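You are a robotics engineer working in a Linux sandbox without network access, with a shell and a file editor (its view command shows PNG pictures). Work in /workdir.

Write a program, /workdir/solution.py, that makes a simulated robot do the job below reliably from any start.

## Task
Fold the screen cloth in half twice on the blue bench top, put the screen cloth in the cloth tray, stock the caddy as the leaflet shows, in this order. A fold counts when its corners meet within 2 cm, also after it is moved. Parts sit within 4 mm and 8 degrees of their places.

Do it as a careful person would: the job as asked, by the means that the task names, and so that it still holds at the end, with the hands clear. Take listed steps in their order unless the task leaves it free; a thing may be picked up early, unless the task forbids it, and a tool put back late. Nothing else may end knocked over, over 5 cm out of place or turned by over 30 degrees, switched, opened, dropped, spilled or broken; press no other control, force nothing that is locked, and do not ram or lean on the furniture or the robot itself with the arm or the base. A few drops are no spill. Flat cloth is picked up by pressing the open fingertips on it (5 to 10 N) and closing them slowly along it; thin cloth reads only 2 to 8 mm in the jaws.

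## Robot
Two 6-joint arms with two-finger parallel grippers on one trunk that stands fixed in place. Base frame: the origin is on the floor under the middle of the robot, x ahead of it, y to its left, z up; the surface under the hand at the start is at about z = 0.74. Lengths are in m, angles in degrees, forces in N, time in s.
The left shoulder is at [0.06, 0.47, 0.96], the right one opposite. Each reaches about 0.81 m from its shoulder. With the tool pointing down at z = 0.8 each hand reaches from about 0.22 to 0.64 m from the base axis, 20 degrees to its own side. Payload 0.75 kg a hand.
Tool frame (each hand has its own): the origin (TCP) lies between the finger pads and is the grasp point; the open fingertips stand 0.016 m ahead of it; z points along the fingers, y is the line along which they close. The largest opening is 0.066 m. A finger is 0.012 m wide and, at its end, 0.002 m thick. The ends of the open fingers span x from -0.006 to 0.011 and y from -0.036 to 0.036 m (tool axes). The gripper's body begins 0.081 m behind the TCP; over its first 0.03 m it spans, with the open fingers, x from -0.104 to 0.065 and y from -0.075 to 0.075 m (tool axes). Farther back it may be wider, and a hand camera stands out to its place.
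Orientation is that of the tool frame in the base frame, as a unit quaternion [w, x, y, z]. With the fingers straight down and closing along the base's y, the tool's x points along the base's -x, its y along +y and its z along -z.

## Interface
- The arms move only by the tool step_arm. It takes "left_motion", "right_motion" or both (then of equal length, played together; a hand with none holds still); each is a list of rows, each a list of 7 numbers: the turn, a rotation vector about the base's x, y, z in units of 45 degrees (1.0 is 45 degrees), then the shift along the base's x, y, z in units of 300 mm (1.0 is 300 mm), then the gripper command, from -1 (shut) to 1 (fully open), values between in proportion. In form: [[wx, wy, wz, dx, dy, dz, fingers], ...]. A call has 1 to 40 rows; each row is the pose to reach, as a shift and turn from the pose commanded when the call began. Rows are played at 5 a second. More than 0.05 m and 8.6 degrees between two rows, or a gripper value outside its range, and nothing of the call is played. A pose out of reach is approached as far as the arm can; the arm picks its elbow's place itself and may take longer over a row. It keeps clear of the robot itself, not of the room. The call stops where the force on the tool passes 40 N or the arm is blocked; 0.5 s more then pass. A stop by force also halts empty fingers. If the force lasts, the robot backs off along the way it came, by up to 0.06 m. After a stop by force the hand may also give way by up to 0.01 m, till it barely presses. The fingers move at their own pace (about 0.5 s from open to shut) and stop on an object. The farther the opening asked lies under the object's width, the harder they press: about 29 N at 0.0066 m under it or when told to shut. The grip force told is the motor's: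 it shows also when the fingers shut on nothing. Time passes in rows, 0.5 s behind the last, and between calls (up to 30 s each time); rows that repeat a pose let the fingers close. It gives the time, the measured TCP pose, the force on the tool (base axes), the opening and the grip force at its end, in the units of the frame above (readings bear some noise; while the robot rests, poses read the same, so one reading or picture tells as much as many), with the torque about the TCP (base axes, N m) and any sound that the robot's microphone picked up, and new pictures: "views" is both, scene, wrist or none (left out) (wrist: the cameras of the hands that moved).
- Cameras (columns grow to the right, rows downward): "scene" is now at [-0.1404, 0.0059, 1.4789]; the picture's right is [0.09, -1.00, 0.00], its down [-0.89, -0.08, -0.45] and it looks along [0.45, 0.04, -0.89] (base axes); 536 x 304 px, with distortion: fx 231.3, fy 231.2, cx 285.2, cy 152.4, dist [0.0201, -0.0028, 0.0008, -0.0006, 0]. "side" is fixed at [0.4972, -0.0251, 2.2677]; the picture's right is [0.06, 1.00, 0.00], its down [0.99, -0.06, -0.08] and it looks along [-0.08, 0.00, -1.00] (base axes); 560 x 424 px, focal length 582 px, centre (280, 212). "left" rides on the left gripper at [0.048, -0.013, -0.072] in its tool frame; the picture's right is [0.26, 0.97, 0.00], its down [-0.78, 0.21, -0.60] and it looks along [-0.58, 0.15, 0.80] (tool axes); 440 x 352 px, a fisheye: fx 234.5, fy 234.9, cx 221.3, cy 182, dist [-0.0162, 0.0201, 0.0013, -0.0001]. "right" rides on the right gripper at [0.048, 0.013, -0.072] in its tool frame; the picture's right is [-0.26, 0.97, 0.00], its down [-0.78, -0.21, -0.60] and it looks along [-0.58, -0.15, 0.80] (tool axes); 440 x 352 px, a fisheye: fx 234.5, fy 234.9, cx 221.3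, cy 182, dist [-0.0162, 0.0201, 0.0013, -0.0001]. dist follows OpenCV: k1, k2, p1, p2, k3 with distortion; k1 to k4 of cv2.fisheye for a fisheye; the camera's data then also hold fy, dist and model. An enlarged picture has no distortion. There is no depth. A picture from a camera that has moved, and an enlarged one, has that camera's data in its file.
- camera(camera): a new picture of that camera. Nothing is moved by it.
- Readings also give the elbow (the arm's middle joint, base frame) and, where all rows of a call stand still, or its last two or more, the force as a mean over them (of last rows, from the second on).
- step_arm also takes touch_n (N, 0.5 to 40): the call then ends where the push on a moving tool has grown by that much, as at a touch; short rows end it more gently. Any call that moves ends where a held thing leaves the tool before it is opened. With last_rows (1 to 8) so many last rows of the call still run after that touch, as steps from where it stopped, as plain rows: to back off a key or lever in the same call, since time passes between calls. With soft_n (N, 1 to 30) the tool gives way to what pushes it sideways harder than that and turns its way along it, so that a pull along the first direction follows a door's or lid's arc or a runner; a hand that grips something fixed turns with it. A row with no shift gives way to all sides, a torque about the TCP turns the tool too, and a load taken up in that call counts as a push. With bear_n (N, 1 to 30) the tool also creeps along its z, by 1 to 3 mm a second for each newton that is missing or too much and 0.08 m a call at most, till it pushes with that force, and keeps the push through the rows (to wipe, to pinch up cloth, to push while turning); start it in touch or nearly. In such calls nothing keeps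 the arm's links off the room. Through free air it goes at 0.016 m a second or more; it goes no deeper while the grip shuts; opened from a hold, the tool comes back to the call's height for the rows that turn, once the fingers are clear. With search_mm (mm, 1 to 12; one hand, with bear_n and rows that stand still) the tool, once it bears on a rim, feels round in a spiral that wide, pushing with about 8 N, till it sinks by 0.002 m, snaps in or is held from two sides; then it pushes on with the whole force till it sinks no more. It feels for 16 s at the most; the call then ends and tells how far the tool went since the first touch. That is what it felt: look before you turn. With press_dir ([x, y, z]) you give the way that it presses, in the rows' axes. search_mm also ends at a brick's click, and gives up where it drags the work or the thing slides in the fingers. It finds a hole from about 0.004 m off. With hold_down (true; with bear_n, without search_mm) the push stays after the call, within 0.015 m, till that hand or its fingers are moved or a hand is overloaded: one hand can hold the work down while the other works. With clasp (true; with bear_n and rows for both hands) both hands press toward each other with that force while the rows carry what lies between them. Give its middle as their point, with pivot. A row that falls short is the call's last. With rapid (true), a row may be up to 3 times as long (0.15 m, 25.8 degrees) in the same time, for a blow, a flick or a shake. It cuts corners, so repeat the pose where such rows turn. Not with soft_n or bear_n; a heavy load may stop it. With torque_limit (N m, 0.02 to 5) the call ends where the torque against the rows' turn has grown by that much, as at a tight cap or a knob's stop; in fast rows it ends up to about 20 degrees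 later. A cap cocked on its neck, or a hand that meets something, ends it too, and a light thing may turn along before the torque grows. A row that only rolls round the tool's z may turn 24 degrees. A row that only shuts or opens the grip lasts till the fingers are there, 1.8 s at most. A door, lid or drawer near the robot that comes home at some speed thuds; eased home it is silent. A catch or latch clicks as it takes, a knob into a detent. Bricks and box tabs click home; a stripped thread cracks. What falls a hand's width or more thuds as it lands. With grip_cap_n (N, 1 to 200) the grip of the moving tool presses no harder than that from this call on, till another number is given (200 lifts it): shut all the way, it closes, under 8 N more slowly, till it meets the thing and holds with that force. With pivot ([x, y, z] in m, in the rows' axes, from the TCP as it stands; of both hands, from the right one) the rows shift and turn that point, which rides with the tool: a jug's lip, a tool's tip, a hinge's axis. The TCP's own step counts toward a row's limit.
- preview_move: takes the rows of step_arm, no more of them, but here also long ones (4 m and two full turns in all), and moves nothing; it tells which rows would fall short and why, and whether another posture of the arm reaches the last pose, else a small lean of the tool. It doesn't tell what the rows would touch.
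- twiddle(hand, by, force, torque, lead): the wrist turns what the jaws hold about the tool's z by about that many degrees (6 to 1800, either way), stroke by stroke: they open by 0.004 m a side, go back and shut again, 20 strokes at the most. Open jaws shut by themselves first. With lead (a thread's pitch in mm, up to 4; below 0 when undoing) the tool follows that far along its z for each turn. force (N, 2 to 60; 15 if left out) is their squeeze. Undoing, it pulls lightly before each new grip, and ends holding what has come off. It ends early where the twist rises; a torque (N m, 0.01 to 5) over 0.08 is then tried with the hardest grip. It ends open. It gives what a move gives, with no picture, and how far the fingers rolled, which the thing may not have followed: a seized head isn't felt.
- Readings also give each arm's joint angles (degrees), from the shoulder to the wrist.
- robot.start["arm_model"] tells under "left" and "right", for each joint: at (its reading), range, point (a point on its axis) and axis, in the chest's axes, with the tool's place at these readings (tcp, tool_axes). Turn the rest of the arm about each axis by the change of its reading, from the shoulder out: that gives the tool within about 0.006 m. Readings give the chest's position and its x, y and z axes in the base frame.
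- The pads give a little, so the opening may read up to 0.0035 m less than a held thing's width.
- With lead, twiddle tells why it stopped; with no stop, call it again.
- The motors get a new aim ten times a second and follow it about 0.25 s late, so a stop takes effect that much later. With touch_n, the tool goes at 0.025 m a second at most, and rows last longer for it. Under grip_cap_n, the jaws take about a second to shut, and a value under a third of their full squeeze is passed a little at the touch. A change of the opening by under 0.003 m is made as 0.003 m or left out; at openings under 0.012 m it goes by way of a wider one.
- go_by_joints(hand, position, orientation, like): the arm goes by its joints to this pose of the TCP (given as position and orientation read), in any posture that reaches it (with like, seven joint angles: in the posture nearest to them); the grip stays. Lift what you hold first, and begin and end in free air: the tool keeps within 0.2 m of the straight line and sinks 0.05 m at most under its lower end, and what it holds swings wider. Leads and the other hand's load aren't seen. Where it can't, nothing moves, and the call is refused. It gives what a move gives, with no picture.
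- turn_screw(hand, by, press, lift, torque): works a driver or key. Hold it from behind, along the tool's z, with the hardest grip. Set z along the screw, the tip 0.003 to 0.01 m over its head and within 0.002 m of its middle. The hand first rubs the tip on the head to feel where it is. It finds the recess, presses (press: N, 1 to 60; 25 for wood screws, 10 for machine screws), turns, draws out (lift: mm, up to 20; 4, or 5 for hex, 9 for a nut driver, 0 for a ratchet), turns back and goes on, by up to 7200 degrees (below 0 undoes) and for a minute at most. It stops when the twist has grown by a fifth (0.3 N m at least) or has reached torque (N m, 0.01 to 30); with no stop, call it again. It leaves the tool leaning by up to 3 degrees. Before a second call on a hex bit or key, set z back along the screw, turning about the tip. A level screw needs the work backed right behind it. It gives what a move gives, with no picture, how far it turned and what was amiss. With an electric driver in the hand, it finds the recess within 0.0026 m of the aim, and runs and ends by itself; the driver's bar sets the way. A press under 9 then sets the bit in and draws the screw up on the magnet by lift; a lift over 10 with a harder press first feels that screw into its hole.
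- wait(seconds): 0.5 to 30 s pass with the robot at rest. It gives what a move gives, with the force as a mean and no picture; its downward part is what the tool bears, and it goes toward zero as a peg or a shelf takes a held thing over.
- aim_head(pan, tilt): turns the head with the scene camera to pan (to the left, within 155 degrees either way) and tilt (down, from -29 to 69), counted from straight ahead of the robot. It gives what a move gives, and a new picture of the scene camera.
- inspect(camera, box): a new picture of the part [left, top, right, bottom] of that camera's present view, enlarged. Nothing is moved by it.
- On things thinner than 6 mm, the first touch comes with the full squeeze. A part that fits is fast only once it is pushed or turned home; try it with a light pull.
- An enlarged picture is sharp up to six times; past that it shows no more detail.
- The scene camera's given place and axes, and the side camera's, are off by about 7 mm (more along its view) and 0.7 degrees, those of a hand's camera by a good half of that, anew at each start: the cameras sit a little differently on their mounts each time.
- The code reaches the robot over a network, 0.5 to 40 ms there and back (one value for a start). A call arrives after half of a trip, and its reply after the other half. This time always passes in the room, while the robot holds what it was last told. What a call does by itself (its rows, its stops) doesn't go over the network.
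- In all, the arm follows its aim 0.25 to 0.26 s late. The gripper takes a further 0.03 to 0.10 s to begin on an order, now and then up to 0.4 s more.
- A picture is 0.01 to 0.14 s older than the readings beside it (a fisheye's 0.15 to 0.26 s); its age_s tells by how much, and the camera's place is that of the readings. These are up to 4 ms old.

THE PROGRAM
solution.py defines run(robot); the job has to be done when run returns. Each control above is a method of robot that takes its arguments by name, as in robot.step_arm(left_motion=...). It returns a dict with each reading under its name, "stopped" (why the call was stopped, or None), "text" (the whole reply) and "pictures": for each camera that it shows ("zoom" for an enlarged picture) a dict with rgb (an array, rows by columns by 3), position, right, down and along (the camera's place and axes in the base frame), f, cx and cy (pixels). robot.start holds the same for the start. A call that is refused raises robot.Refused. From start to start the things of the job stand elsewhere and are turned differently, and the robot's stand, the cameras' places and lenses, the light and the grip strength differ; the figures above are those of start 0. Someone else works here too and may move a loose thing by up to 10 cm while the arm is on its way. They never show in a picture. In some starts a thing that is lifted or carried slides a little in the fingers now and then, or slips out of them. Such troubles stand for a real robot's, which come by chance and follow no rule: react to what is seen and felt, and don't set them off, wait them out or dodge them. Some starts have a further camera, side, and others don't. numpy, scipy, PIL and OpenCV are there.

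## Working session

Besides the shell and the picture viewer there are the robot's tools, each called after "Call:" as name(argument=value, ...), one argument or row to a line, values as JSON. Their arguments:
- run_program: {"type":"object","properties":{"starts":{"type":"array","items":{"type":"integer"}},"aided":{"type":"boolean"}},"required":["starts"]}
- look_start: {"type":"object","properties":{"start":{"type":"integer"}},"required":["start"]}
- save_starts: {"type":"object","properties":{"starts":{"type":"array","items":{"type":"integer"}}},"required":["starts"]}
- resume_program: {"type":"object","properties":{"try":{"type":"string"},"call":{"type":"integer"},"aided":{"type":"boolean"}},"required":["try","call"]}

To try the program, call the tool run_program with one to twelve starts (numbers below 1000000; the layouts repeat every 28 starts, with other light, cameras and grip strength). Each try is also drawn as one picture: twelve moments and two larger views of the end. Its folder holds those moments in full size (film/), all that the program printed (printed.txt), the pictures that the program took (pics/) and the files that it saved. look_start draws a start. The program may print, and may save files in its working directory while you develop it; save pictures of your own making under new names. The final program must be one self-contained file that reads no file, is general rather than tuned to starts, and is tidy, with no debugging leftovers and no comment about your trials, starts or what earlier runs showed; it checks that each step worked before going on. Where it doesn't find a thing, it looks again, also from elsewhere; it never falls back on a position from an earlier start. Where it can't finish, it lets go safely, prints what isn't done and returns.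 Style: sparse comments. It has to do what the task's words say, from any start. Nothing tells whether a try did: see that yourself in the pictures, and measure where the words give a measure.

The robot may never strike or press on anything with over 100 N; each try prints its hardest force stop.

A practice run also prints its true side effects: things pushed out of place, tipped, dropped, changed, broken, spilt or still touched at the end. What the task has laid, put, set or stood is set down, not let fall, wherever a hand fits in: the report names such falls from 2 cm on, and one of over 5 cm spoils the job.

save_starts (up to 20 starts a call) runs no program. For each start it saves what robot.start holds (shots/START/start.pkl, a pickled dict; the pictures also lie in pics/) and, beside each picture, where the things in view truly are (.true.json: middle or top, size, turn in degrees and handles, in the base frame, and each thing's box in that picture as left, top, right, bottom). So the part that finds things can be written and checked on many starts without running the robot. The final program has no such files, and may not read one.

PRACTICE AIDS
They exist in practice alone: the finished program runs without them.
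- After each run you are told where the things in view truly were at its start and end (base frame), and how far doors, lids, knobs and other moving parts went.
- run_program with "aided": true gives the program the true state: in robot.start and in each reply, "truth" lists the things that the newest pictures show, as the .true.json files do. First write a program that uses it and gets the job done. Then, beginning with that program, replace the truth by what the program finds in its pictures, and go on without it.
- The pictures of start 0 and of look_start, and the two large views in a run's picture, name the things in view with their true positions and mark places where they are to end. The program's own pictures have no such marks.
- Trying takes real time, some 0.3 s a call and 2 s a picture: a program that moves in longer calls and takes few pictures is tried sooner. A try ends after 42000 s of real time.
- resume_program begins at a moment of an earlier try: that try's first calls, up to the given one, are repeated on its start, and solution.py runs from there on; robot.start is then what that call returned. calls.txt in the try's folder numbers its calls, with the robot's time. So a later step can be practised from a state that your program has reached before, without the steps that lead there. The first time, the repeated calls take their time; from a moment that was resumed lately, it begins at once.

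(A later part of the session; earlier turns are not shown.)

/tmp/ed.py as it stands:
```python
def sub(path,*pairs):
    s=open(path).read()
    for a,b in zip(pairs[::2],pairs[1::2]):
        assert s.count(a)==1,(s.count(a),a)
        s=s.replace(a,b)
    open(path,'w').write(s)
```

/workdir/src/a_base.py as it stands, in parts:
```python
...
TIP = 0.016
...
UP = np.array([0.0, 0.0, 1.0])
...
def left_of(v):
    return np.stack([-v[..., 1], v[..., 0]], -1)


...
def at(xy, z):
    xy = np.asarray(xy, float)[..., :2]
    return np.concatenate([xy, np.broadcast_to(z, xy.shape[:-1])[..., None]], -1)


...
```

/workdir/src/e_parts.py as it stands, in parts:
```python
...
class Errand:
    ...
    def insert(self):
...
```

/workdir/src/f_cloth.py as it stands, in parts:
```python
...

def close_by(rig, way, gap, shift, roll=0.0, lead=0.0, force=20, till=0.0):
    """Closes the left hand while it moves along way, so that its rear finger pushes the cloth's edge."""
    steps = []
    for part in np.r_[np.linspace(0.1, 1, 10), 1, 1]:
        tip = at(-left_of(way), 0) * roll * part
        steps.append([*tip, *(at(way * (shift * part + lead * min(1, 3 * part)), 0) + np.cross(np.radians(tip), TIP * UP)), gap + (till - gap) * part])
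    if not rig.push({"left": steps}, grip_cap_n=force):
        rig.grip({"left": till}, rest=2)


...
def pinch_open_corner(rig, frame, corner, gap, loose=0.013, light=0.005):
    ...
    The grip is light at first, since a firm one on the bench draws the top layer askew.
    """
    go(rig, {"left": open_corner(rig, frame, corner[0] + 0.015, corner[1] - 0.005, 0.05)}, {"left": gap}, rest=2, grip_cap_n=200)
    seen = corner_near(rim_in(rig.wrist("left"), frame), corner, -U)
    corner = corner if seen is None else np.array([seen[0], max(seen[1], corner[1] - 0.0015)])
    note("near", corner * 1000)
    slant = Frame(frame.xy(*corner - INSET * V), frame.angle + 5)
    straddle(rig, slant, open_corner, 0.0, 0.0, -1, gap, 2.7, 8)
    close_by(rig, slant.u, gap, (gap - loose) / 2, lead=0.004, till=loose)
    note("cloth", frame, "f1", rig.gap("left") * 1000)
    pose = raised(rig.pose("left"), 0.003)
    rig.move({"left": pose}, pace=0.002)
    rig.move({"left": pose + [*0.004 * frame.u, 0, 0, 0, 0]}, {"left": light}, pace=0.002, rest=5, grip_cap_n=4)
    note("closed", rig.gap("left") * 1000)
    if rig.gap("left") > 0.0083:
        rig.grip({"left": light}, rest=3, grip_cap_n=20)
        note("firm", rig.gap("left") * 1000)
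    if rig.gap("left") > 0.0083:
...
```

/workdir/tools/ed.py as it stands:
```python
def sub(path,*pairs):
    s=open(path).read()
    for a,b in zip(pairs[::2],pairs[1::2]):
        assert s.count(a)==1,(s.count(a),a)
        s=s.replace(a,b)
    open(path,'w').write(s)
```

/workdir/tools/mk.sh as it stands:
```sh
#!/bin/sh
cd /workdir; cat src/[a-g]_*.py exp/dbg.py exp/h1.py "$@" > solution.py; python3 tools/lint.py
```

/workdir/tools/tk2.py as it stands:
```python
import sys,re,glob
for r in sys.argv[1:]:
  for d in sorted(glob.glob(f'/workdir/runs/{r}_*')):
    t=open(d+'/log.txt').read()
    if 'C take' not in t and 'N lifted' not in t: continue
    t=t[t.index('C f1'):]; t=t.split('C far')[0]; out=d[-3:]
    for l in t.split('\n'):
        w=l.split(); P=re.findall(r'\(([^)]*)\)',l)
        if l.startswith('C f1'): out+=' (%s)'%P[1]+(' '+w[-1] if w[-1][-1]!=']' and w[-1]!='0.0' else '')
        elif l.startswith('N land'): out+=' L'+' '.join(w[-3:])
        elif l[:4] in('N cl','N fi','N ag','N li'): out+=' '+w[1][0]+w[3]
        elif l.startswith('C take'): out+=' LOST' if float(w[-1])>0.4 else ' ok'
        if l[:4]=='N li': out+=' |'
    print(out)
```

```bash
cd /workdir && cp src/f_cloth.py old/f_cloth_290.py && python3 - <<'E'
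import sys; sys.path.insert(0,'tools')
from ed import sub
sub('src/f_cloth.py',
'''def close_by(rig, way, gap, shift, roll=0.0, lead=0.0, force=20, till=0.0):
    """Closes the left hand while it moves along way, so that its rear finger pushes the cloth's edge."""
    steps = []
    for part in np.r_[np.linspace(0.1, 1, 10), 1, 1]:
        tip = at(-left_of(way), 0) * roll * part
        steps.append([*tip, *(at(way * (shift * part + lead * min(1, 3 * part)), 0) + np.cross(np.radians(tip), TIP * UP)), gap + (till - gap) * part])
''',
'''def close_by(rig, way, gap, shift, roll=0.0, lead=0.0, force=20, till=0.0, head_start=0.0):
    """Closes the left hand while it moves along way, so that its rear finger pushes the cloth's edge."""
    steps = [[0, 0, 0, *at(way * head_start * part, 0), gap] for part in (0.5, 1, 1) if head_start]
    for part in np.r_[np.linspace(0.1, 1, 10), 1, 1]:
        tip, ahead = at(-left_of(way), 0) * roll * part, head_start + shift * part + lead * min(1, 3 * part)
        steps.append([*tip, *(at(way * ahead, 0) + np.cross(np.radians(tip), TIP * UP)), gap + (till - gap) * part])
''',
'''    close_by(rig, slant.u, gap, (gap - loose) / 2, lead=0.004, till=loose)
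''',
'''    close_by(rig, slant.u, gap, (gap - loose) / 2 - 0.002, till=loose, head_start=0.006)
''')
E
tools/mk.sh exp/e51.py; cat exp/e51.py; cat src/g_run.py
```

```text
_dc=do_cloth
def do_cloth(rig,bench,undone):
    try: _dc(rig,bench,undone)
    except Failed as e: note("FAILED",e)
    undone[:]=['x']; raise Failed('end')


def let_go(rig):
    """Lowers what the hands still hold till it rests, opens them and takes them away."""
    for hand in HANDS:
        if rig.arms[hand].order < 0.005 < 5 * rig.gap(hand):
            pose = rig.pose(hand)
            rig.move({hand: raised(pose, min(0, BENCH + 0.03 - pose[2]))}, pace=0.005, touch_n=8)
    rig.grip({hand: max(0.03, min(FULL_GAP, rig.gap(hand) + 0.01)) for hand in HANDS}, rows=3, rest=1, grip_cap_n=200)
    for hand in HANDS:
        pose = rig.pose(hand)
        rig.move({hand: [raised(pose, max(0, BENCH + 0.21 - pose[2])), PARK[hand]]})


def do_cloth(rig, bench, undone):
    line, span, frame = take_cloth(rig, bench)
    lay_strip(rig, line, span, frame)
    corner = fold_strip(rig, frame)
    note("cloth", frame, "f2")
    flatten(rig, frame, 0.0, corner - [0.007, 0.004], 0.018)
    corner, overhang = even_up(rig, frame, 0.0, corner)
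    note("save", "packet", bench, frame, corner, overhang)
    undone.pop(0)
    frame = put_in_tray(rig, bench, Frame(frame.xy(*corner - 0.074), frame.angle))
    note("save", "tray", bench, frame)
    even_up(rig, frame, TRAY_FLOOR, np.array([0.074, 0.068]), 0.6 * overhang)
    park(rig, "left")
    undone.pop(0)


def run(robot):
    rig = Rig(robot)
    bench = Bench(rig)
    undone = ["folding the cloth", "putting it in the tray"] + ["stocking the " + part.name for part in PARTS]
    try:
        park(rig, *HANDS)
        for hand, side in (("right", -1), ("left", 1)):
            calibrate(rig, hand, side)
        bench.see_tray()
        bench.survey()
        park(rig, "right")
        do_cloth(rig, bench, undone)
        bench.survey()
        for part in PARTS:
            Errand(bench, part).persist(Errand.insert)
            undone.pop(0)
        park(rig, "right")
    except (Failed, robot.Refused) as trouble:
        note("FAILED", trouble)
        print(f"Stopped: {trouble}. Not done: {', '.join(undone)}.")
        let_go(rig)
```

Call:
run_program(
  starts=[530,525,523,537,539,524,506,480,513,519,511,528],
  aided=true,
)

```text
start 530: the program ran to its end; ended at 250 s after 167 calls; force stops 0; side effects: none; picture: runs/291_start530/film.png
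truly, at the start (base frame, m): screen cloth middle [0.482, 0.06, 0.741], its own corners [[0.323, 0.198, 0.741], [0.343, -0.098, 0.741], [0.64, -0.073, 0.742], [0.619, 0.214, 0.741]], 100% lying open; blue bench top top [0.635, 0.025, 0.74], turned -90.0 degrees; cloth tray inside top [0.485, 0.36, 0.744], turned -90.0 degrees; cleaning caddy middle [0.604, -0.38, 0.754], turned 75.0 degrees; solvent bottle middle [0.412, -0.305, 0.793], turned 83.0 degrees; screen spray middle [0.472, -0.381, 0.794], turned 127.0 degrees; finger cot tube middle [0.458, -0.194, 0.775], turned 31.0 degrees; air blower middle [0.422, -0.475, 0.794], turned -167.0 degrees; swab tube middle [0.301, -0.421, 0.783], turned -62.0 degrees; lens brush middle [0.645, -0.109, 0.78], turned 153.0 degrees; inspection torch middle [0.476, -0.254, 0.782], turned -149.0 degrees; sticker tub middle [0.372, -0.154, 0.769], turned 71.0 degrees
truly, at the end (base frame, m): screen cloth middle [0.487, 0.377, 0.748], its own corners [[0.559, 0.308, 0.747], [0.557, 0.307, 0.756], [0.558, 0.315, 0.76], [0.556, 0.311, 0.745]], 26% lying open; blue bench top top [0.635, 0.025, 0.74], turned -90.0 degrees; cloth tray inside top [0.485, 0.36, 0.744], turned -90.0 degrees; cleaning caddy middle [0.604, -0.38, 0.754], turned 75.0 degrees; solvent bottle middle [0.412, -0.305, 0.793], turned 83.0 degrees; screen spray middle [0.472, -0.381, 0.794], turned 127.0 degrees; finger cot tube middle [0.458, -0.194, 0.775], turned 31.0 degrees; air blower middle [0.422, -0.475, 0.794], turned -167.0 degrees; swab tube middle [0.301, -0.421, 0.783], turned -62.0 degrees; lens brush middle [0.645, -0.109, 0.78], turned 153.0 degrees; inspection torch middle [0.476, -0.254, 0.782], turned -149.0 degrees; sticker tub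 middle [0.372, -0.154, 0.769], turned 71.0 degrees; cloth tray middle [0.485, 0.36, 0.752], turned -90.0 degrees
Stopped: end. Not done: x.

start 525: the program ran to its end; ended at 361 s after 231 calls; force stops 0; side effects: none; picture: runs/291_start525/film.png
truly, at the start (base frame, m): screen cloth middle [0.412, 0.213, 0.741], its own corners [[0.248, 0.346, 0.741], [0.278, 0.05, 0.741], [0.575, 0.085, 0.742], [0.543, 0.372, 0.741]], 100% lying open; blue bench top top [0.535, 0.175, 0.74], turned -90.0 degrees; cloth tray inside top [0.385, 0.51, 0.744], turned -90.0 degrees; cleaning caddy middle [0.525, -0.125, 0.754], turned -81.0 degrees; solvent bottle middle [0.397, -0.008, 0.793], turned 28.0 degrees; screen spray middle [0.332, -0.146, 0.794], turned 57.0 degrees; finger cot tube middle [0.352, -0.213, 0.775], turned 65.0 degrees; air blower middle [0.218, -0.168, 0.794], turned -100.0 degrees; swab tube middle [0.284, -0.286, 0.783], turned 72.0 degrees; lens brush middle [0.307, -0.069, 0.78], turned -36.0 degrees; inspection torch middle [0.294, -0.206, 0.782], turned -155.0 degrees; sticker tub middle [0.247, -0.035, 0.769], turned 18.0 degrees; cloth tray middle [0.385, 0.51, 0.752], turned -90.0 degrees; leaflet middle [0.728, -0.11, 0.873], turned -92.0 degrees
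truly, at the end (base frame, m): screen cloth middle [0.393, 0.538, 0.748], its own corners [[0.457, 0.464, 0.747], [0.457, 0.464, 0.755], [0.457, 0.476, 0.752], [0.455, 0.468, 0.745]], 26% lying open; blue bench top top [0.535, 0.175, 0.74], turned -90.0 degrees; cloth tray inside top [0.385, 0.51, 0.744], turned -90.0 degrees; cleaning caddy middle [0.525, -0.125, 0.754], turned -81.0 degrees; solvent bottle middle [0.406, -0.281, 0.793], turned 3.0 degrees; screen spray middle [0.332, -0.146, 0.794], turned 57.0 degrees; finger cot tube middle [0.352, -0.213, 0.775], turned 65.0 degrees; air blower middle [0.218, -0.168, 0.794], turned -100.0 degrees; swab tube middle [0.284, -0.286, 0.783], turned 72.0 degrees; lens brush middle [0.307, -0.069, 0.78], turned -36.0 degrees; inspection torch middle [0.294, -0.206, 0.782], turned -155.0 degrees; sticker tub middle [0.335, -0.353, 0.769], turned 14.0 degrees; cloth tray middle [0.385, 0.51, 0.752], turned -90.0 degrees; red lead middle [0.342, -0.765, 0.742]; red power plug middle [0.49, -0.73, 0.745], turned -90.0 degrees; red usb plug middle [0.488, -0.8, 0.744], turned -90.0 degrees
Stopped: end. Not done: x.

start 523: the program ran to its end; ended at 240 s after 164 calls; force stops 0; side effects: none; picture: runs/291_start523/film.png
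truly, at the start (base frame, m): screen cloth middle [0.407, 0.12, 0.741], its own corners [[0.243, 0.253, 0.741], [0.273, -0.043, 0.741], [0.57, -0.008, 0.742], [0.539, 0.279, 0.741]], 100% lying open; blue bench top top [0.585, 0.075, 0.74], turned -90.0 degrees; cloth tray inside top [0.435, 0.41, 0.744], turned -90.0 degrees; cleaning caddy middle [0.554, -0.308, 0.754], turned -65.0 degrees; solvent bottle middle [0.398, -0.307, 0.793], turned 50.0 degrees; screen spray middle [0.264, -0.337, 0.794], turned -171.0 degrees; finger cot tube middle [0.329, -0.388, 0.775], turned 166.0 degrees; air blower middle [0.293, -0.264, 0.794], turned 148.0 degrees; swab tube middle [0.291, -0.1, 0.783], turned -156.0 degrees; lens brush middle [0.447, -0.135, 0.78], turned -152.0 degrees; inspection torch middle [0.368, -0.442, 0.782], turned 43.0 degrees; sticker tub middle [0.385, -0.114, 0.769], turned -142.0 degrees; leaflet middle [0.774, -0.225, 0.873], turned -90.0 degrees
truly, at the end (base frame, m): screen cloth middle [0.436, 0.42, 0.748], its own corners [[0.506, 0.347, 0.746], [0.505, 0.347, 0.757], [0.505, 0.357, 0.76], [0.501, 0.35, 0.745]], 26% lying open; blue bench top top [0.585, 0.075, 0.74], turned -90.0 degrees; cloth tray inside top [0.435, 0.41, 0.744], turned -90.0 degrees; cleaning caddy middle [0.554, -0.308, 0.754], turned -65.0 degrees; solvent bottle middle [0.398, -0.307, 0.793], turned 50.0 degrees; screen spray middle [0.264, -0.337, 0.794], turned -171.0 degrees; finger cot tube middle [0.329, -0.388, 0.775], turned 166.0 degrees; air blower middle [0.293, -0.264, 0.794], turned 148.0 degrees; swab tube middle [0.291, -0.1, 0.783], turned -156.0 degrees; lens brush middle [0.447, -0.135, 0.78], turned -152.0 degrees; inspection torch middle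 [0.368, -0.442, 0.782], turned 43.0 degrees; sticker tub middle [0.385, -0.114, 0.769], turned -142.0 degrees; cloth tray middle [0.435, 0.41, 0.752], turned -90.0 degrees; red lead middle [0.392, -0.865, 0.742]; red power plug middle [0.54, -0.83, 0.745], turned -90.0 degrees
Stopped: end. Not done: x.

start 537: the program ran to its end; ended at 286 s after 184 calls; force stops 0; side effects: none; picture: runs/291_start537/film.png
truly, at the start (base frame, m): screen cloth middle [0.521, -0.015, 0.741], its own corners [[0.369, 0.131, 0.741], [0.374, -0.166, 0.741], [0.672, -0.156, 0.742], [0.665, 0.132, 0.741]], 100% lying open; blue bench top top [0.635, -0.025, 0.74], turned -90.0 degrees; cloth tray inside top [0.485, 0.31, 0.744], turned -90.0 degrees; cleaning caddy middle [0.605, -0.385, 0.754], turned -91.0 degrees; solvent bottle middle [0.486, -0.205, 0.793], turned -89.0 degrees; screen spray middle [0.385, -0.201, 0.794], turned -32.0 degrees; finger cot tube middle [0.404, -0.441, 0.775], turned -43.0 degrees; air blower middle [0.486, -0.332, 0.794], turned 82.0 degrees; swab tube middle [0.344, -0.476, 0.783], turned 170.0 degrees; lens brush middle [0.526, -0.542, 0.78], turned -161.0 degrees; inspection torch middle [0.494, -0.4, 0.782], turned 153.0 degrees; sticker tub middle [0.381, -0.376, 0.769], turned -63.0 degrees; cloth tray middle [0.485, 0.31, 0.752], turned -90.0 degrees; leaflet middle [0.833, -0.283, 0.873], turned -96.0 degrees
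truly, at the end (base frame, m): screen cloth middle [0.475, 0.335, 0.748], its own corners [[0.537, 0.255, 0.747], [0.518, 0.247, 0.751], [0.52, 0.254, 0.752], [0.535, 0.258, 0.745]], 27% lying open; blue bench top top [0.635, -0.025, 0.74], turned -90.0 degrees; cloth tray inside top [0.485, 0.31, 0.744], turned -90.0 degrees; cleaning caddy middle [0.605, -0.385, 0.754], turned -91.0 degrees; solvent bottle middle [0.402, -0.292, 0.793], turned -93.0 degrees; screen spray middle [0.385, -0.201, 0.794], turned -32.0 degrees; finger cot tube middle [0.404, -0.441, 0.775], turned -43.0 degrees; air blower middle [0.486, -0.332, 0.794], turned 82.0 degrees; swab tube middle [0.344, -0.476, 0.783], turned 170.0 degrees; lens brush middle [0.526, -0.542, 0.78], turned -161.0 degrees; inspection torch middle [0.494, -0.4, 0.782], turned 153.0 degrees; sticker tub middle [0.381, -0.376, 0.769], turned -63.0 degrees; cloth tray middle [0.485, 0.31, 0.752], turned -90.0 degrees
Stopped: end. Not done: x.

start 539: the program ran to its end; ended at 238 s after 160 calls; force stops 0; side effects: none; picture: runs/291_start539/film.png
truly, at the start (base frame, m): screen cloth middle [0.418, 0.014, 0.741], its own corners [[0.25, 0.142, 0.741], [0.289, -0.153, 0.741], [0.584, -0.109, 0.742], [0.545, 0.177, 0.741]], 100% lying open; blue bench top top [0.535, -0.025, 0.74], turned -90.0 degrees; cloth tray inside top [0.385, 0.31, 0.744], turned -90.0 degrees; cleaning caddy middle [0.491, -0.402, 0.754], turned -100.0 degrees; solvent bottle middle [0.251, -0.336, 0.793], turned -157.0 degrees; screen spray middle [0.341, -0.402, 0.794], turned 72.0 degrees; finger cot tube middle [0.331, -0.223, 0.775], turned -139.0 degrees; air blower middle [0.351, -0.326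, 0.794], turned -103.0 degrees; swab tube middle [0.206, -0.4, 0.783], turned 161.0 degrees; lens brush middle [0.498, -0.223, 0.78], turned -71.0 degrees; inspection torch middle [0.243, -0.488, 0.782], turned -122.0 degrees; sticker tub middle [0.27, -0.187, 0.769], turned 3.0 degrees; cloth tray middle [0.385, 0.31, 0.752], turned -90.0 degrees; leaflet middle [0.755, -0.314, 0.873], turned -88.0 degrees
truly, at the end (base frame, m): screen cloth middle [0.385, 0.32, 0.748], its own corners [[0.457, 0.249, 0.746], [0.456, 0.247, 0.753], [0.458, 0.262, 0.759], [0.448, 0.251, 0.745]], 27% lying open; blue bench top top [0.535, -0.025, 0.74], turned -90.0 degrees; cloth tray inside top [0.385, 0.31, 0.744], turned -90.0 degrees; cleaning caddy middle [0.491, -0.402, 0.754], turned -100.0 degrees; solvent bottle middle [0.251, -0.336, 0.793], turned -157.0 degrees; screen spray middle [0.341, -0.402, 0.794], turned 72.0 degrees; finger cot tube middle [0.331, -0.223, 0.775], turned -139.0 degrees; air blower middle [0.351, -0.326, 0.794], turned -103.0 degrees; swab tube middle [0.206, -0.4, 0.783], turned 161.0 degrees; lens brush middle [0.498, -0.223, 0.78], turned -71.0 degrees; inspection torch middle [0.243, -0.488, 0.782], turned -122.0 degrees; sticker tub middle [0.27, -0.187, 0.769], turned 3.0 degrees; cloth tray middle [0.385, 0.31, 0.752], turned -90.0 degrees
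Stopped: end. Not done: x.

start 524: the program ran to its end; ended at 277 s after 190 calls; force stops 0; side effects: none; picture: runs/291_start524/film.png
truly, at the start (base frame, m): screen cloth middle [0.37, 0.07, 0.741], its own corners [[0.224, 0.223, 0.741], [0.217, -0.075, 0.741], [0.515, -0.077, 0.742], [0.52, 0.211, 0.741]], 100% lying open; blue bench top top [0.535, 0.025, 0.74], turned -90.0 degrees; cloth tray inside top [0.385, 0.36, 0.744], turned -90.0 degrees; cleaning caddy middle [0.467, -0.262, 0.754], turned 93.0 degrees; solvent bottle middle [0.257, -0.424, 0.793], turned 174.0 degrees; screen spray middle [0.313, -0.15, 0.794], turned 85.0 degrees; finger cot tube middle [0.232, -0.357, 0.775], turned 167.0 degrees; air blower middle [0.338, -0.209, 0.794], turned -83.0 degrees; swab tube middle [0.231, -0.295, 0.783], turned 140.0 degrees; lens brush middle [0.286, -0.298, 0.78], turned 160.0 degrees; inspection torch middle [0.346, -0.378, 0.782], turned -127.0 degrees; sticker tub middle [0.342, -0.321, 0.769], turned -13.0 degrees; leaflet middle [0.695, -0.257, 0.873], turned -85.0 degrees
truly, at the end (base frame, m): screen cloth middle [0.38, 0.37, 0.748], its own corners [[0.449, 0.321, 0.746], [0.459, 0.292, 0.746], [0.462, 0.294, 0.747], [0.445, 0.324, 0.745]], 29% lying open; blue bench top top [0.535, 0.025, 0.74], turned -90.0 degrees; cloth tray inside top [0.385, 0.36, 0.744], turned -90.0 degrees; cleaning caddy middle [0.467, -0.262, 0.754], turned 93.0 degrees; solvent bottle middle [0.257, -0.424, 0.793], turned 174.0 degrees; screen spray middle [0.313, -0.15, 0.794], turned 85.0 degrees; finger cot tube middle [0.232, -0.357, 0.775], turned 167.0 degrees; air blower middle [0.338, -0.209, 0.794], turned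 -83.0 degrees; swab tube middle [0.231, -0.295, 0.783], turned 140.0 degrees; lens brush middle [0.286, -0.298, 0.78], turned 160.0 degrees; inspection torch middle [0.346, -0.378, 0.782], turned -127.0 degrees; sticker tub middle [0.342, -0.321, 0.769], turned -13.0 degrees; cloth tray middle [0.385, 0.36, 0.752], turned -90.0 degrees; red lead middle [0.342, -0.915, 0.742]; red power plug middle [0.49, -0.88, 0.745], turned -90.0 degrees
Stopped: end. Not done: x.

start 506: the program ran to its end; ended at 294 s after 207 calls; force stops 0; side effects: none; picture: runs/291_start506/film.png
truly, at the start (base frame, m): screen cloth middle [0.481, -0.008, 0.741], its own corners [[0.313, 0.12, 0.741], [0.352, -0.175, 0.741], [0.647, -0.131, 0.742], [0.608, 0.155, 0.741]], 100% lying open; blue bench top top [0.585, -0.025, 0.74], turned -90.0 degrees; cloth tray inside top [0.435, 0.31, 0.744], turned -90.0 degrees; cleaning caddy middle [0.577, -0.279, 0.754], turned -90.0 degrees; solvent bottle middle [0.414, -0.362, 0.793], turned -158.0 degrees; screen spray middle [0.302, -0.279, 0.794], turned 130.0 degrees; finger cot tube middle [0.563, -0.492, 0.775], turned -1.0 degrees; air blower middle [0.291, -0.413, 0.794], turned 99.0 degrees; swab tube middle [0.467, -0.485, 0.783], turned -121.0 degrees; lens brush middle [0.429, -0.276, 0.78], turned -69.0 degrees; inspection torch middle [0.362, -0.579, 0.782], turned 43.0 degrees; sticker tub middle [0.374, -0.206, 0.769], turned -63.0 degrees; cloth tray middle [0.435, 0.31, 0.752], turned -90.0 degrees
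truly, at the end (base frame, m): screen cloth middle [0.435, 0.307, 0.749], its own corners [[0.504, 0.241, 0.747], [0.499, 0.249, 0.748], [0.497, 0.235, 0.751], [0.5, 0.244, 0.745]], 26% lying open; blue bench top top [0.585, -0.025, 0.74], turned -90.0 degrees; cloth tray inside top [0.435, 0.31, 0.744], turned -90.0 degrees; cleaning caddy middle [0.577, -0.279, 0.754], turned -90.0 degrees; solvent bottle middle [0.414, -0.362, 0.793], turned -158.0 degrees; screen spray middle [0.302, -0.279, 0.794], turned 130.0 degrees; finger cot tube middle [0.563, -0.492, 0.775], turned -1.0 degrees; air blower middle [0.291, -0.413, 0.794], turned 99.0 degrees; swab tube middle [0.467, -0.485, 0.783], turned -121.0 degrees; lens brush middle [0.429, -0.276, 0.78], turned -69.0 degrees; inspection torch middle [0.362, -0.579, 0.782], turned 43.0 degrees; sticker tub middle [0.374, -0.206, 0.769], turned -63.0 degrees; cloth tray middle [0.435, 0.31, 0.752], turned -90.0 degrees
Stopped: end. Not done: x.

start 480: the program ran to its end; ended at 325 s after 204 calls; force stops 0; side effects: none; picture: runs/291_start480/film.png
truly, at the start (base frame, m): screen cloth middle [0.408, 0.162, 0.741], its own corners [[0.249, 0.301, 0.741], [0.268, 0.004, 0.741], [0.566, 0.028, 0.742], [0.545, 0.316, 0.741]], 100% lying open; blue bench top top [0.535, 0.125, 0.74], turned -90.0 degrees; cloth tray inside top [0.385, 0.46, 0.744], turned -90.0 degrees; cleaning caddy middle [0.465, -0.237, 0.754], turned -92.0 degrees; solvent bottle middle [0.212, -0.112, 0.793], turned -21.0 degrees; screen spray middle [0.48, -0.032, 0.794], turned -90.0 degrees; finger cot tube middle [0.293, -0.414, 0.775], turned 147.0 degrees; air blower middle [0.338, -0.203, 0.794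], turned -84.0 degrees; swab tube middle [0.289, -0.329, 0.783], turned 60.0 degrees; lens brush middle [0.314, -0.14, 0.78], turned -93.0 degrees; inspection torch middle [0.256, -0.038, 0.782], turned 156.0 degrees; sticker tub middle [0.225, -0.371, 0.769], turned -43.0 degrees; cloth tray middle [0.385, 0.46, 0.752], turned -90.0 degrees; leaflet middle [0.702, -0.089, 0.873], turned -78.0 degrees
truly, at the end (base frame, m): screen cloth middle [0.382, 0.468, 0.748], its own corners [[0.451, 0.394, 0.747], [0.45, 0.393, 0.755], [0.452, 0.405, 0.76], [0.446, 0.397, 0.745]], 26% lying open; blue bench top top [0.535, 0.125, 0.74], turned -90.0 degrees; cloth tray inside top [0.385, 0.46, 0.744], turned -90.0 degrees; cleaning caddy middle [0.465, -0.237, 0.754], turned -92.0 degrees; solvent bottle middle [0.212, -0.112, 0.793], turned -21.0 degrees; screen spray middle [0.56, -0.418, 0.794], turned -129.0 degrees; finger cot tube middle [0.293, -0.414, 0.775], turned 147.0 degrees; air blower middle [0.338, -0.203, 0.794], turned -84.0 degrees; swab tube middle [0.289, -0.329, 0.783], turned 60.0 degrees; lens brush middle [0.314, -0.14, 0.78], turned -93.0 degrees; inspection torch middle [0.373, -0.434, 0.782], turned 99.0 degrees; sticker tub middle [0.225, -0.371, 0.769], turned -43.0 degrees; cloth tray middle [0.385, 0.46, 0.752], turned -90.0 degrees; red lead middle [0.342, -0.815, 0.742]; red power plug middle [0.49, -0.78, 0.745], turned -90.0 degrees; red usb plug middle [0.488, -0.85, 0.744], turned -90.0 degrees
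Stopped: end. Not done: x.

start 513: the program ran to its end; ended at 240 s after 161 calls; force stops 0; side effects: none; picture: runs/291_start513/film.png
truly, at the start (base frame, m): screen cloth middle [0.484, 0.059, 0.741], its own corners [[0.342, 0.216, 0.741], [0.327, -0.082, 0.741], [0.625, -0.092, 0.742], [0.638, 0.196, 0.741]], 100% lying open; blue bench top top [0.585, 0.025, 0.74], turned -90.0 degrees; cloth tray inside top [0.435, 0.36, 0.744], turned -90.0 degrees; cleaning caddy middle [0.507, -0.409, 0.754], turned -89.0 degrees; solvent bottle middle [0.352, -0.357, 0.793], turned -1.0 degrees; screen spray middle [0.339, -0.222, 0.794], turned 50.0 degrees; finger cot tube middle [0.291, -0.343, 0.775], turned -10.0 degrees; air blower middle [0.602, -0.226, 0.794], turned 103.0 degrees; swab tube middle [0.274, -0.485, 0.783], turned -42.0 degrees; lens brush middle [0.284, -0.113, 0.78], turned 97.0 degrees; inspection torch middle [0.351, -0.512, 0.782], turned 6.0 degrees; sticker tub middle [0.36, -0.143, 0.769], turned -89.0 degrees; leaflet middle [0.771, -0.227, 0.873], turned -97.0 degrees; cloth tray middle [0.435, 0.36, 0.752], turned -90.0 degrees
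truly, at the end (base frame, m): screen cloth middle [0.433, 0.377, 0.748], its own corners [[0.501, 0.304, 0.747], [0.497, 0.302, 0.748], [0.498, 0.306, 0.758], [0.498, 0.306, 0.745]], 26% lying open; blue bench top top [0.585, 0.025, 0.74], turned -90.0 degrees; cloth tray inside top [0.435, 0.36, 0.744], turned -90.0 degrees; cleaning caddy middle [0.507, -0.409, 0.754], turned -89.0 degrees; solvent bottle middle [0.352, -0.357, 0.793], turned -1.0 degrees; screen spray middle [0.339, -0.222, 0.794], turned 50.0 degrees; finger cot tube middle [0.291, -0.343, 0.775], turned -10.0 degrees; air blower middle [0.602, -0.226, 0.794], turned 103.0 degrees; swab tube middle [0.274, -0.485, 0.783], turned -42.0 degrees; lens brush middle [0.284, -0.113, 0.78], turned 97.0 degrees; inspection torch middle [0.351, -0.512, 0.782], turned 6.0 degrees; sticker tub middle [0.36, -0.143, 0.769], turned -89.0 degrees; cloth tray middle [0.435, 0.36, 0.752], turned -90.0 degrees; red lead middle [0.392, -0.915, 0.742]
Stopped: end. Not done: x.

start 519: the program ran to its end; ended at 237 s after 155 calls; force stops 0; side effects: none; picture: runs/291_start519/film.png
truly, at the start (base frame, m): screen cloth middle [0.467, 0.057, 0.741], its own corners [[0.309, 0.198, 0.741], [0.325, -0.1, 0.741], [0.623, -0.079, 0.742], [0.606, 0.209, 0.741]], 100% lying open; blue bench top top [0.585, 0.025, 0.74], turned -90.0 degrees; cloth tray inside top [0.435, 0.36, 0.744], turned -90.0 degrees; cleaning caddy middle [0.585, -0.282, 0.754], turned -89.0 degrees; solvent bottle middle [0.546, -0.467, 0.793], turned 120.0 degrees; screen spray middle [0.347, -0.14, 0.794], turned -118.0 degrees; finger cot tube middle [0.433, -0.196, 0.775], turned -109.0 degrees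; air blower middle [0.339, -0.456, 0.794], turned -77.0 degrees; swab tube middle [0.383, -0.323, 0.783], turned 75.0 degrees; lens brush middle [0.282, -0.282, 0.78], turned -89.0 degrees; inspection torch middle [0.331, -0.317, 0.782], turned 164.0 degrees; sticker tub middle [0.282, -0.205, 0.769], turned 43.0 degrees; leaflet middle [0.766, -0.265, 0.873], turned -90.0 degrees
truly, at the end (base frame, m): screen cloth middle [0.436, 0.376, 0.748], its own corners [[0.503, 0.303, 0.747], [0.498, 0.302, 0.757], [0.498, 0.305, 0.76], [0.5, 0.305, 0.745]], 26% lying open; blue bench top top [0.585, 0.025, 0.74], turned -90.0 degrees; cloth tray inside top [0.435, 0.36, 0.744], turned -90.0 degrees; cleaning caddy middle [0.585, -0.282, 0.754], turned -89.0 degrees; solvent bottle middle [0.546, -0.467, 0.793], turned 120.0 degrees; screen spray middle [0.347, -0.14, 0.794], turned -118.0 degrees; finger cot tube middle [0.433, -0.196, 0.775], turned -109.0 degrees; air blower middle [0.339, -0.456, 0.794], turned -77.0 degrees; swab tube middle [0.383, -0.323, 0.783], turned 75.0 degrees; lens brush middle [0.282, -0.282, 0.78], turned -89.0 degrees; inspection torch middle [0.331, -0.317, 0.782], turned 164.0 degrees; sticker tub middle [0.282, -0.205, 0.769], turned 43.0 degrees; cloth tray middle [0.435, 0.36, 0.752], turned -90.0 degrees; red lead middle [0.392, -0.915, 0.742]
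Stopped: end. Not done: x.

start 511: the program ran to its end; ended at 237 s after 160 calls; force stops 0; side effects: none; picture: runs/291_start511/film.png
truly, at the start (base frame, m): screen cloth middle [0.418, 0.014, 0.741], its own corners [[0.25, 0.142, 0.741], [0.289, -0.153, 0.741], [0.584, -0.109, 0.742], [0.545, 0.177, 0.741]], 100% lying open; blue bench top top [0.535, -0.025, 0.74], turned -90.0 degrees; cloth tray inside top [0.385, 0.31, 0.744], turned -90.0 degrees; cleaning caddy middle [0.491, -0.402, 0.754], turned -100.0 degrees; solvent bottle middle [0.251, -0.336, 0.793], turned -157.0 degrees; screen spray middle [0.341, -0.402, 0.794], turned 72.0 degrees; finger cot tube middle [0.331, -0.223, 0.775], turned -139.0 degrees; air blower middle [0.351, -0.326, 0.794], turned -103.0 degrees; swab tube middle [0.206, -0.4, 0.783], turned 161.0 degrees; lens brush middle [0.498, -0.223, 0.78], turned -71.0 degrees; inspection torch middle [0.243, -0.488, 0.782], turned -122.0 degrees; sticker tub middle [0.27, -0.187, 0.769], turned 3.0 degrees; cloth tray middle [0.385, 0.31, 0.752], turned -90.0 degrees
truly, at the end (base frame, m): screen cloth middle [0.385, 0.317, 0.748], its own corners [[0.455, 0.245, 0.746], [0.452, 0.243, 0.757], [0.453, 0.258, 0.761], [0.45, 0.247, 0.745]], 27% lying open; blue bench top top [0.535, -0.025, 0.74], turned -90.0 degrees; cloth tray inside top [0.385, 0.31, 0.744], turned -90.0 degrees; cleaning caddy middle [0.491, -0.402, 0.754], turned -100.0 degrees; solvent bottle middle [0.251, -0.336, 0.793], turned -157.0 degrees; screen spray middle [0.341, -0.402, 0.794], turned 72.0 degrees; finger cot tube middle [0.331, -0.223, 0.775], turned -139.0 degrees; air blower middle [0.351, -0.326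, 0.794], turned -103.0 degrees; swab tube middle [0.206, -0.4, 0.783], turned 161.0 degrees; lens brush middle [0.498, -0.223, 0.78], turned -71.0 degrees; inspection torch middle [0.243, -0.488, 0.782], turned -122.0 degrees; sticker tub middle [0.27, -0.187, 0.769], turned 3.0 degrees; cloth tray middle [0.385, 0.31, 0.752], turned -90.0 degrees
Stopped: end. Not done: x.

start 528: the program ran to its end; ended at 242 s after 157 calls; force stops 0; side effects: none; picture: runs/291_start528/film.png
truly, at the start (base frame, m): screen cloth middle [0.418, 0.116, 0.741], its own corners [[0.252, 0.247, 0.741], [0.287, -0.049, 0.741], [0.583, -0.009, 0.742], [0.547, 0.277, 0.741]], 100% lying open; blue bench top top [0.585, 0.075, 0.74], turned -90.0 degrees; cloth tray inside top [0.435, 0.41, 0.744], turned -90.0 degrees; cleaning caddy middle [0.517, -0.223, 0.754], turned -94.0 degrees; solvent bottle middle [0.41, -0.301, 0.793], turned -176.0 degrees; screen spray middle [0.412, -0.143, 0.794], turned -85.0 degrees; finger cot tube middle [0.569, -0.433, 0.775], turned 115.0 degrees; air blower middle [0.313, -0.419, 0.794], turned 12.0 degrees; swab tube middle [0.369, -0.078, 0.783], turned -89.0 degrees; lens brush middle [0.303, -0.341, 0.78], turned 135.0 degrees; inspection torch middle [0.428, -0.394, 0.782], turned -139.0 degrees; sticker tub middle [0.309, -0.232, 0.769], turned 37.0 degrees; leaflet middle [0.778, -0.218, 0.873], turned -95.0 degrees
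truly, at the end (base frame, m): screen cloth middle [0.429, 0.432, 0.748], its own corners [[0.501, 0.359, 0.746], [0.495, 0.357, 0.757], [0.497, 0.367, 0.76], [0.495, 0.362, 0.745]], 26% lying open; blue bench top top [0.585, 0.075, 0.74], turned -90.0 degrees; cloth tray inside top [0.435, 0.41, 0.744], turned -90.0 degrees; cleaning caddy middle [0.517, -0.223, 0.754], turned -94.0 degrees; solvent bottle middle [0.41, -0.301, 0.793], turned -176.0 degrees; screen spray middle [0.412, -0.143, 0.794], turned -85.0 degrees; finger cot tube middle [0.569, -0.433, 0.775], turned 115.0 degrees; air blower middle [0.313, -0.419, 0.794], turned 12.0 degrees; swab tube middle [0.369, -0.078, 0.783], turned -89.0 degrees; lens brush middle [0.303, -0.341, 0.78], turned 135.0 degrees; inspection torch middle [0.428, -0.394, 0.782], turned -139.0 degrees; sticker tub middle [0.309, -0.232, 0.769], turned 37.0 degrees; cloth tray middle [0.435, 0.41, 0.752], turned -90.0 degrees; red lead middle [0.392, -0.865, 0.742]; red power plug middle [0.54, -0.83, 0.745], turned -90.0 degrees
Stopped: end. Not done: x.
```

```bash
cd /workdir && python3 tools/tk2.py 291; tools/se.sh 291; cat tools/se.sh; grep -v "^LOOK\|^cal" runs/291_start524/printed.txt | tail -50 | cut -c1-260
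```

```text
480 (3 3 2) LNone 4.1 3.1 (2 0 13) 12.4 c12.8 f10.8 a9.7 l11.0 | (-0 2 8) LNone 4.2 3.3 (-3 2 9) 13.1 c6.5 l5.0 | ok
506 (5 5 0) LNone 3.3 3.2 (-5 3 10) 11.5 c5.5 l0.0 | (16 2 -3) LNone 3.4 3.1 (-5 4 3) 12.6 c6.0 l2.3 | ok
511 (2 6 2) L-4.7 2.6 2.9 (-3 5 9) 12.2 c6.1 l4.3 | ok
513 (5 6 2) LNone 4.7 3.1 (0 -3 14) 12.7 c5.0 l2.8 | ok
519 (4 2 2) LNone 2.8 3.0 (-6 1 8) 13.1 c4.4 l4.6 | ok
523 (2 6 2) LNone 2.2 3.2 (-5 5 6) 13.2 c6.6 l4.8 | ok
524 (4 5 2) LNone 6.0 3.3 (3 4 14) 11.6 c5.0 l3.4 | ok
525 (1 3 2) LNone 1.8 2.8 (-4 1 14) 13.4 c7.6 l7.6 | ok
528 (3 8 2) LNone 4.4 3.1 (-3 6 10) 12.4 c5.0 l4.9 | ok
530 (3 3 2) LNone 3.1 3.2 (-1 0 9) 12.6 c5.2 l4.1 | ok
537 (5 5 0) LNone 3.6 3.4 (-4 5 15) 12.5 c11.5 f5.0 l2.7 | ok
539 (3 5 2) LNone 3.0 3.0 (-5 3 10) 13.0 c6.1 l5.6 | ok
480 B (3 6 2) (11 4 10) (4 2 15) max 16 5.0 2.9 -> T (3 5 2) (4 4 10) (-8 6 15) max 18 3.0 9.8 D0
506 B (-1 9 1) (-2 3 6) (-10 6 6) max 13 0.0 8.1 -> T (3 4 2) (-5 -1 3) (9 -3 6) max 14 0.0 3.2 D1
511 B (1 7 1) (10 2 12) (3 -3 15) max 17 6.0 7.4 -> T (2 5 1) (4 2 12) (-11 3 16) max 20 3.6 12.4 D0
513 B (5 4 2) (9 0 2) (9 -3 12) max 15 1.5 3.8 -> T (2 3 2) (4 -1 3) (0 0 13) max 13 0.9 2.2 D0
519 B (4 5 1) (11 2 12) (5 0 16) max 17 3.3 3.7 -> T (2 3 2) (3 -2 12) (0 -2 15) max 15 2.0 3.8 D0
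523 B (3 7 1) (8 5 13) (3 -1 15) max 16 3.0 5.4 -> T (3 5 1) (3 4 12) (-7 4 15) max 17 1.8 9.1 D0
524 B (4 6 1) (25 -2 4) (-17 7 17) max 45 14.0 16.5 -> T (3 4 1) (32 14 1) (30 17 2) max 35 8.4 7.0 D1
525 B (2 5 2) (6 2 10) (-1 -0 16) max 16 2.8 5.7 -> T (4 2 2) (4 2 10) (-8 2 7) max 13 1.7 10.9 D1
528 B (4 9 1) (10 4 11) (5 -4 14) max 18 3.3 10.9 -> T (3 6 1) (5 0 12) (-5 2 15) max 17 2.0 9.4 D0
530 B (4 4 2) (14 1 11) (9 -1 15) max 18 7.3 4.0 -> T (3 3 2) (4 1 11) (-4 2 15) max 16 4.4 5.1 D0
537 B (6 4 2) (18 -13 3) (11 -15 5) max 22 7.0 10.8 -> T (3 2 2) (11 -17 6) (4 -15 7) max 21 4.2 12.6 D0
539 B (3 11 1) (11 9 9) (3 6 14) max 17 5.3 5.1 -> T (2 9 1) (4 8 8) (-11 10 14) max 20 3.2 13.0 D0
#!/bin/sh
cd /workdir; for r in "$@"; do for d in runs/${r}_*; do echo ${d##*start} "B" $(grep -E "^C seen" $d/log.txt | head -1 | sed 's/C seen #[0-9]* //; s/ top.*\]//') "-> T" $(grep -E "^C seen" $d/log.txt | tail -1 | sed 's/C seen #[0-9]* //; s/ top.*\]//') "D"$(grep -c "^C drawn" $d/log.txt) $(grep FAILED $d/log.txt | grep -v " end$"); done; done
Stopped: end. Not done: x.
```

```bash
cd /workdir && cat tools/tk2.py; grep -n "hang" runs/291_start524/log.txt; sed -n '/^hang/,$p' runs/291_start524/log.txt | cut -c1-250; echo; sed -n '/^hang/,$p' runs/291_start537/log.txt | cut -c1-250
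```

```text
import sys,re,glob
for r in sys.argv[1:]:
  for d in sorted(glob.glob(f'/workdir/runs/{r}_*')):
    t=open(d+'/log.txt').read()
    if 'C take' not in t and 'N lifted' not in t: continue
    t=t[t.index('C f1'):]; t=t.split('C far')[0]; out=d[-3:]
    for l in t.split('\n'):
        w=l.split(); P=re.findall(r'\(([^)]*)\)',l)
        if l.startswith('C f1'): out+=' (%s)'%P[1]+(' '+w[-1] if w[-1][-1]!=']' and w[-1]!='0.0' else '')
        elif l.startswith('N land'): out+=' L'+' '.join(w[-3:])
        elif l[:4] in('N cl','N fi','N ag','N li'): out+=' '+w[1][0]+w[3]
        elif l.startswith('C take'): out+=' LOST' if float(w[-1])>0.4 else ' ok'
        if l[:4]=='N li': out+=' |'
    print(out)
7:N hang #53 (142 -16 40) (146 -11 39) (-145 15 41) (-144 7 34)
```

```bash
cd /workdir && for r in 278 279; do python3 tools/tk2.py $r; tools/se.sh $r; done; cat exp/dbg.py | head -90
```

```text
430 (4 9 0) LNone 2.4 2.9 (-3 7 10) 12.3 c5.4 l5.4 | ok
463 (5 5 2) LNone 2.7 3.1 (-4 2 11) 12.9 c8.1 l3.6 | ok
474 (4 9 2) LNone 3.5 3.1 (-4 5 8) 13.4 c6.7 l4.6 | ok
477 (4 6 2) LNone 3.6 3.2 (-3 4 10) 12.8 c6.4 l4.3 | ok
480 (2 4 2) LNone 4.3 3.4 (-3 1 8) 12.8 c6.1 l4.7 | ok
484 (3 8 1) LNone 3.5 3.2 (-3 7 9) 13.3 c5.5 l4.2 | ok
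498 (3 4 2) L-6.3 4.2 3.1 (-1 -4 28) 13.0 c5.4 l3.0 | ok
504 (3 6 2) LNone 3.9 3.1 (-3 3 9) 12.9 c6.7 l5.1 | ok
506 (4 6 2) LNone 3.7 3.0 (-7 1 9) 12.2 c1.8 l0.0 | (5 6 4) LNone 3.6 3.1 (-11 8 10) 12.2 c12.4 f10.8 a9.0 l10.1 | (1 7 3) LNone 3.4 3.1 (-11 4 11) 12.9 c10.8 f10.1 a2.5 l2.5 | ok
511 (2 4 2) LNone 2.1 3.3 (-4 2 11) 13.0 c5.0 l4.3 | ok
513 (7 9 2) L-3.8 4.5 3.2 (5 6 8) 12.4 c4.0 l2.5 | ok
519 (4 4 2) LNone 3.2 2.8 (-4 3 11) 12.9 c7.1 l7.1 | ok
430 B (3 9 1) (10 2 15) (1 -7 17) max 23 4.0 12.7 -> T (4 4 2) (9 0 11) (3 -2 11) max 14 2.4 9.8 D1
463 B (1 11 1) (14 9 9) (6 5 12) max 18 9.0 2.7 -> T (1 10 1) (8 9 9) (-8 10 13) max 18 5.4 10.2 D0
474 B (4 5 2) (8 -1 16) (3 -7 20) max 22 2.0 9.3 -> T (2 4 2) (6 -6 12) (-4 -7 16) max 19 1.2 10.7 D0
477 B (3 7 1) (12 2 13) (1 -6 16) max 20 8.0 10.7 -> T (3 5 2) (10 -1 13) (-3 1 15) max 16 4.8 8.6 D0
480 B (-0 10 0) (6 4 13) (2 0 16) max 19 4.8 7.1 -> T (1 8 1) (4 3 12) (-8 3 15) max 17 2.9 9.7 D0
484 B (1 11 0) (12 2 12) (6 -3 15) max 21 7.0 10.1 -> T (2 8 1) (7 -1 13) (1 -2 16) max 18 4.2 8.3 D0
498 B (2 8 2) (8 -0 3) (-0 -2 15) max 17 5.0 8.0 -> T (4 3 2) (8 -2 3) (1 -0 16) max 16 3.0 5.4 D1
504 B (5 4 2) (12 -3 13) (6 -8 18) max 21 5.3 10.6 -> T (3 3 2) (6 -8 11) (1 -9 15) max 18 3.2 9.3 D0
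506 B (3 10 1) (21 -7 11) (-13 -6 22) max 36 14.0 11.2 -> T (-10 13 0) (18 8 2) (5 6 2) max 29 8.4 9.5 D0
511 B (2 8 1) (9 3 12) (2 1 15) max 16 5.0 7.0 -> T (4 5 1) (6 1 12) (-8 3 16) max 19 3.0 11.2 D0
513 B (5 7 1) (17 3 0) (12 -4 7) max 17 9.3 6.8 -> T (2 6 2) (16 4 0) (4 7 7) max 16 5.6 7.1 D0
519 B (3 6 2) (13 2 8) (7 -3 15) max 17 5.3 4.9 -> T (3 3 2) (7 -4 8) (1 -7 15) max 17 3.2 8.8 D0
521 (3 2 2) LNone 4.2 3.2 (-4 -0 12) 12.5 c6.6 l4.2 | ok
522 (3 2 1) LNone 3.2 3.1 (-3 -0 12) 11.4 c6.1 l4.6 | ok
523 (2 2 2) LNone 2.7 2.9 (-5 -0 17) 12.1 c12.1 f10.6 a6.2 l3.1 | ok
524 (5 4 2) LNone 5.9 3.1 (-3 2 12) 12.6 c5.7 l5.6 | ok
525 (2 4 2) LNone 2.0 3.0 (-1 2 8) 13.0 c6.3 l4.6 | ok
526 (3 3 2) LNone 4.5 3.2 (-3 -0 17) 12.4 c12.7 f10.8 a9.2 l10.5 | (-8 2 17) LNone 4.3 2.9 (5 -2 4) 13.2 c5.9 l4.1 | ok
527 (4 8 2) LNone 4.3 3.1 (-4 7 10) 13.0 c7.8 l3.8 | ok
528 (2 3 2) LNone 4.4 2.9 (2 2 6) 13.1 c6.7 l5.0 | ok
530 (2 3 2) LNone 3.3 3.0 (6 7 5) 12.9 c6.7 l4.1 | ok
531 (4 3 2) LNone 4.4 3.3 (-3 -1 14) 12.5 c11.0 f9.1 a7.7 l7.7 | ok
532 (4 10 1) LNone 4.1 3.0 (-5 5 19) 12.5 c12.9 f11.0 a9.1 l10.6 | (4 10 11) LNone 3.9 2.8 (-2 3 29) 12.9 c4.9 l3.0 | ok
533 (2 4 1) LNone 3.9 3.0 (-3 1 11) 12.3 c10.1 f8.0 l4.2 | ok
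521 B (-2 9 1) (9 8 10) (5 3 13) max 16 8.3 2.7 -> T (0 7 1) (1 7 10) (-8 8 12) max 16 5.0 6.5 D0
522 B (3 5 1) (12 1 7) (8 -6 9) max 14 7.0 3.9 -> T (2 3 2) (5 -3 10) (-1 -5 14) max 15 4.2 5.1 D0
523 B (6 6 1) (16 -3 5) (3 -3 16) max 18 6.3 10.3 -> T (4 3 1) (-12 -3 3) (27 12 2) max 42 3.8 1.9 D2
524 B (6 3 2) (13 6 9) (4 4 20) max 21 5.0 6.5 -> T (1 5 1) (13 8 8) (13 7 16) max 22 3.0 4.3 D0
525 B (-4 12 1) (5 10 10) (-4 8 14) max 17 6.3 5.1 -> T (0 9 1) (4 8 11) (-10 10 15) max 21 3.8 11.6 D0
526 B (-0 13 0) (19 1 9) (8 2 6) max 24 14.0 7.5 -> T (1 11 0) (10 -1 12) (1 4 6) max 19 8.4 2.2 D0
527 B (4 8 2) (10 7 16) (-5 5 19) max 20 2.8 13.4 -> T (3 6 1) (7 8 11) (1 7 14) max 16 1.7 6.9 D1
528 B (1 5 1) (6 0 11) (1 -1 14) max 14 3.3 4.5 -> T (2 3 2) (4 -0 11) (-5 1 14) max 15 2.0 8.4 D0
530 B (-14 17 0) (13 7 8) (3 4 15) max 29 10.8 10.4 -> T (-14 -0 4) (8 5 9) (-5 12 17) max 23 6.5 9.0 D1
531 B (2 6 2) (11 1 9) (2 2 14) max 14 5.0 5.3 -> T (3 4 2) (8 0 8) (-2 2 14) max 14 3.0 7.4 D0
532 B (7 6 2) (13 4 3) (1 1 12) max 15 5.8 6.8 -> T (6 4 2) (9 3 3) (-5 4 12) max 17 3.5 12.1 D0
533 B (0 5 2) (7 3 11) (-2 1 14) max 14 4.0 6.5 -> T (2 3 2) (5 1 11) (-8 3 15) max 17 2.4 10.7 D0
import os,time,pickle
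np.set_printoptions(precision=4,suppress=True,linewidth=200)
_LOG=open('log.txt','w',buffering=1)
def log(*a): print(*a,file=_LOG)
START=int(os.getcwd().split('start')[-1].split('_')[0]); K=START//28
class Spy:
    def __init__(s,rb): s.rb=rb; s.start=rb.start; s.Refused=rb.Refused; s.T={t['name']:t for t in rb.start.get('truth',[])}; s.T0=dict(s.T); s.n=0
    def __getattr__(s,n):
        def f(**k):
            r=getattr(s.rb,n)(**k); s.n+=1
            for t in r.get('truth',[]) or []:
                o=s.T.get(t['name']); key='centre' if 'centre' in t else 'top'
                if o and key in t and t['name']!='screen cloth' and abs(o[key][2]-t[key][2])<0.002 and abs(t[key][2]-s.T0.get(t['name'],o)[key][2])<0.002 and np.hypot(*(np.array(o[key])-t[key])[:2])>0.008: log('MOVED call',s.n,t['name'],o[key],t[key])
                if o and t['name']=='screen cloth' and min(o['lies_open'],t['lies_open'])>0.95 and np.hypot(*(np.array(o[key])-t[key])[:2])>0.008: log('MOVED call',s.n,t['name'],o[key],t[key])
                s.T[t['name']]=t
            if r.get('stopped'): log('STOP call',s.n,r['stopped'])
            elif n=='step_arm' and any(w in r['text'] for w in('short','reach','could not','limit')): log('SHORT call',s.n,[l[max(0,max(l.find(w) for w in('short','reach','limit'))-100):][:200] for l in r['text'].split('\n') if any(w in l for w in('short','reach','could not','limit'))][0][-200:])
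            return r
        return f
def st(rig,tag,*hs):
    for h in hs or HANDS: log(tag,'#',rig.robot.n,h,rig.pose(h).round(3),'gap',rig.gap(h),'F',rig.reading[h+'_force'],rig.reading[h+'_grip_force'])
def tc(rig): return np.array(rig.robot.T['screen cloth']['own_corners'])
```

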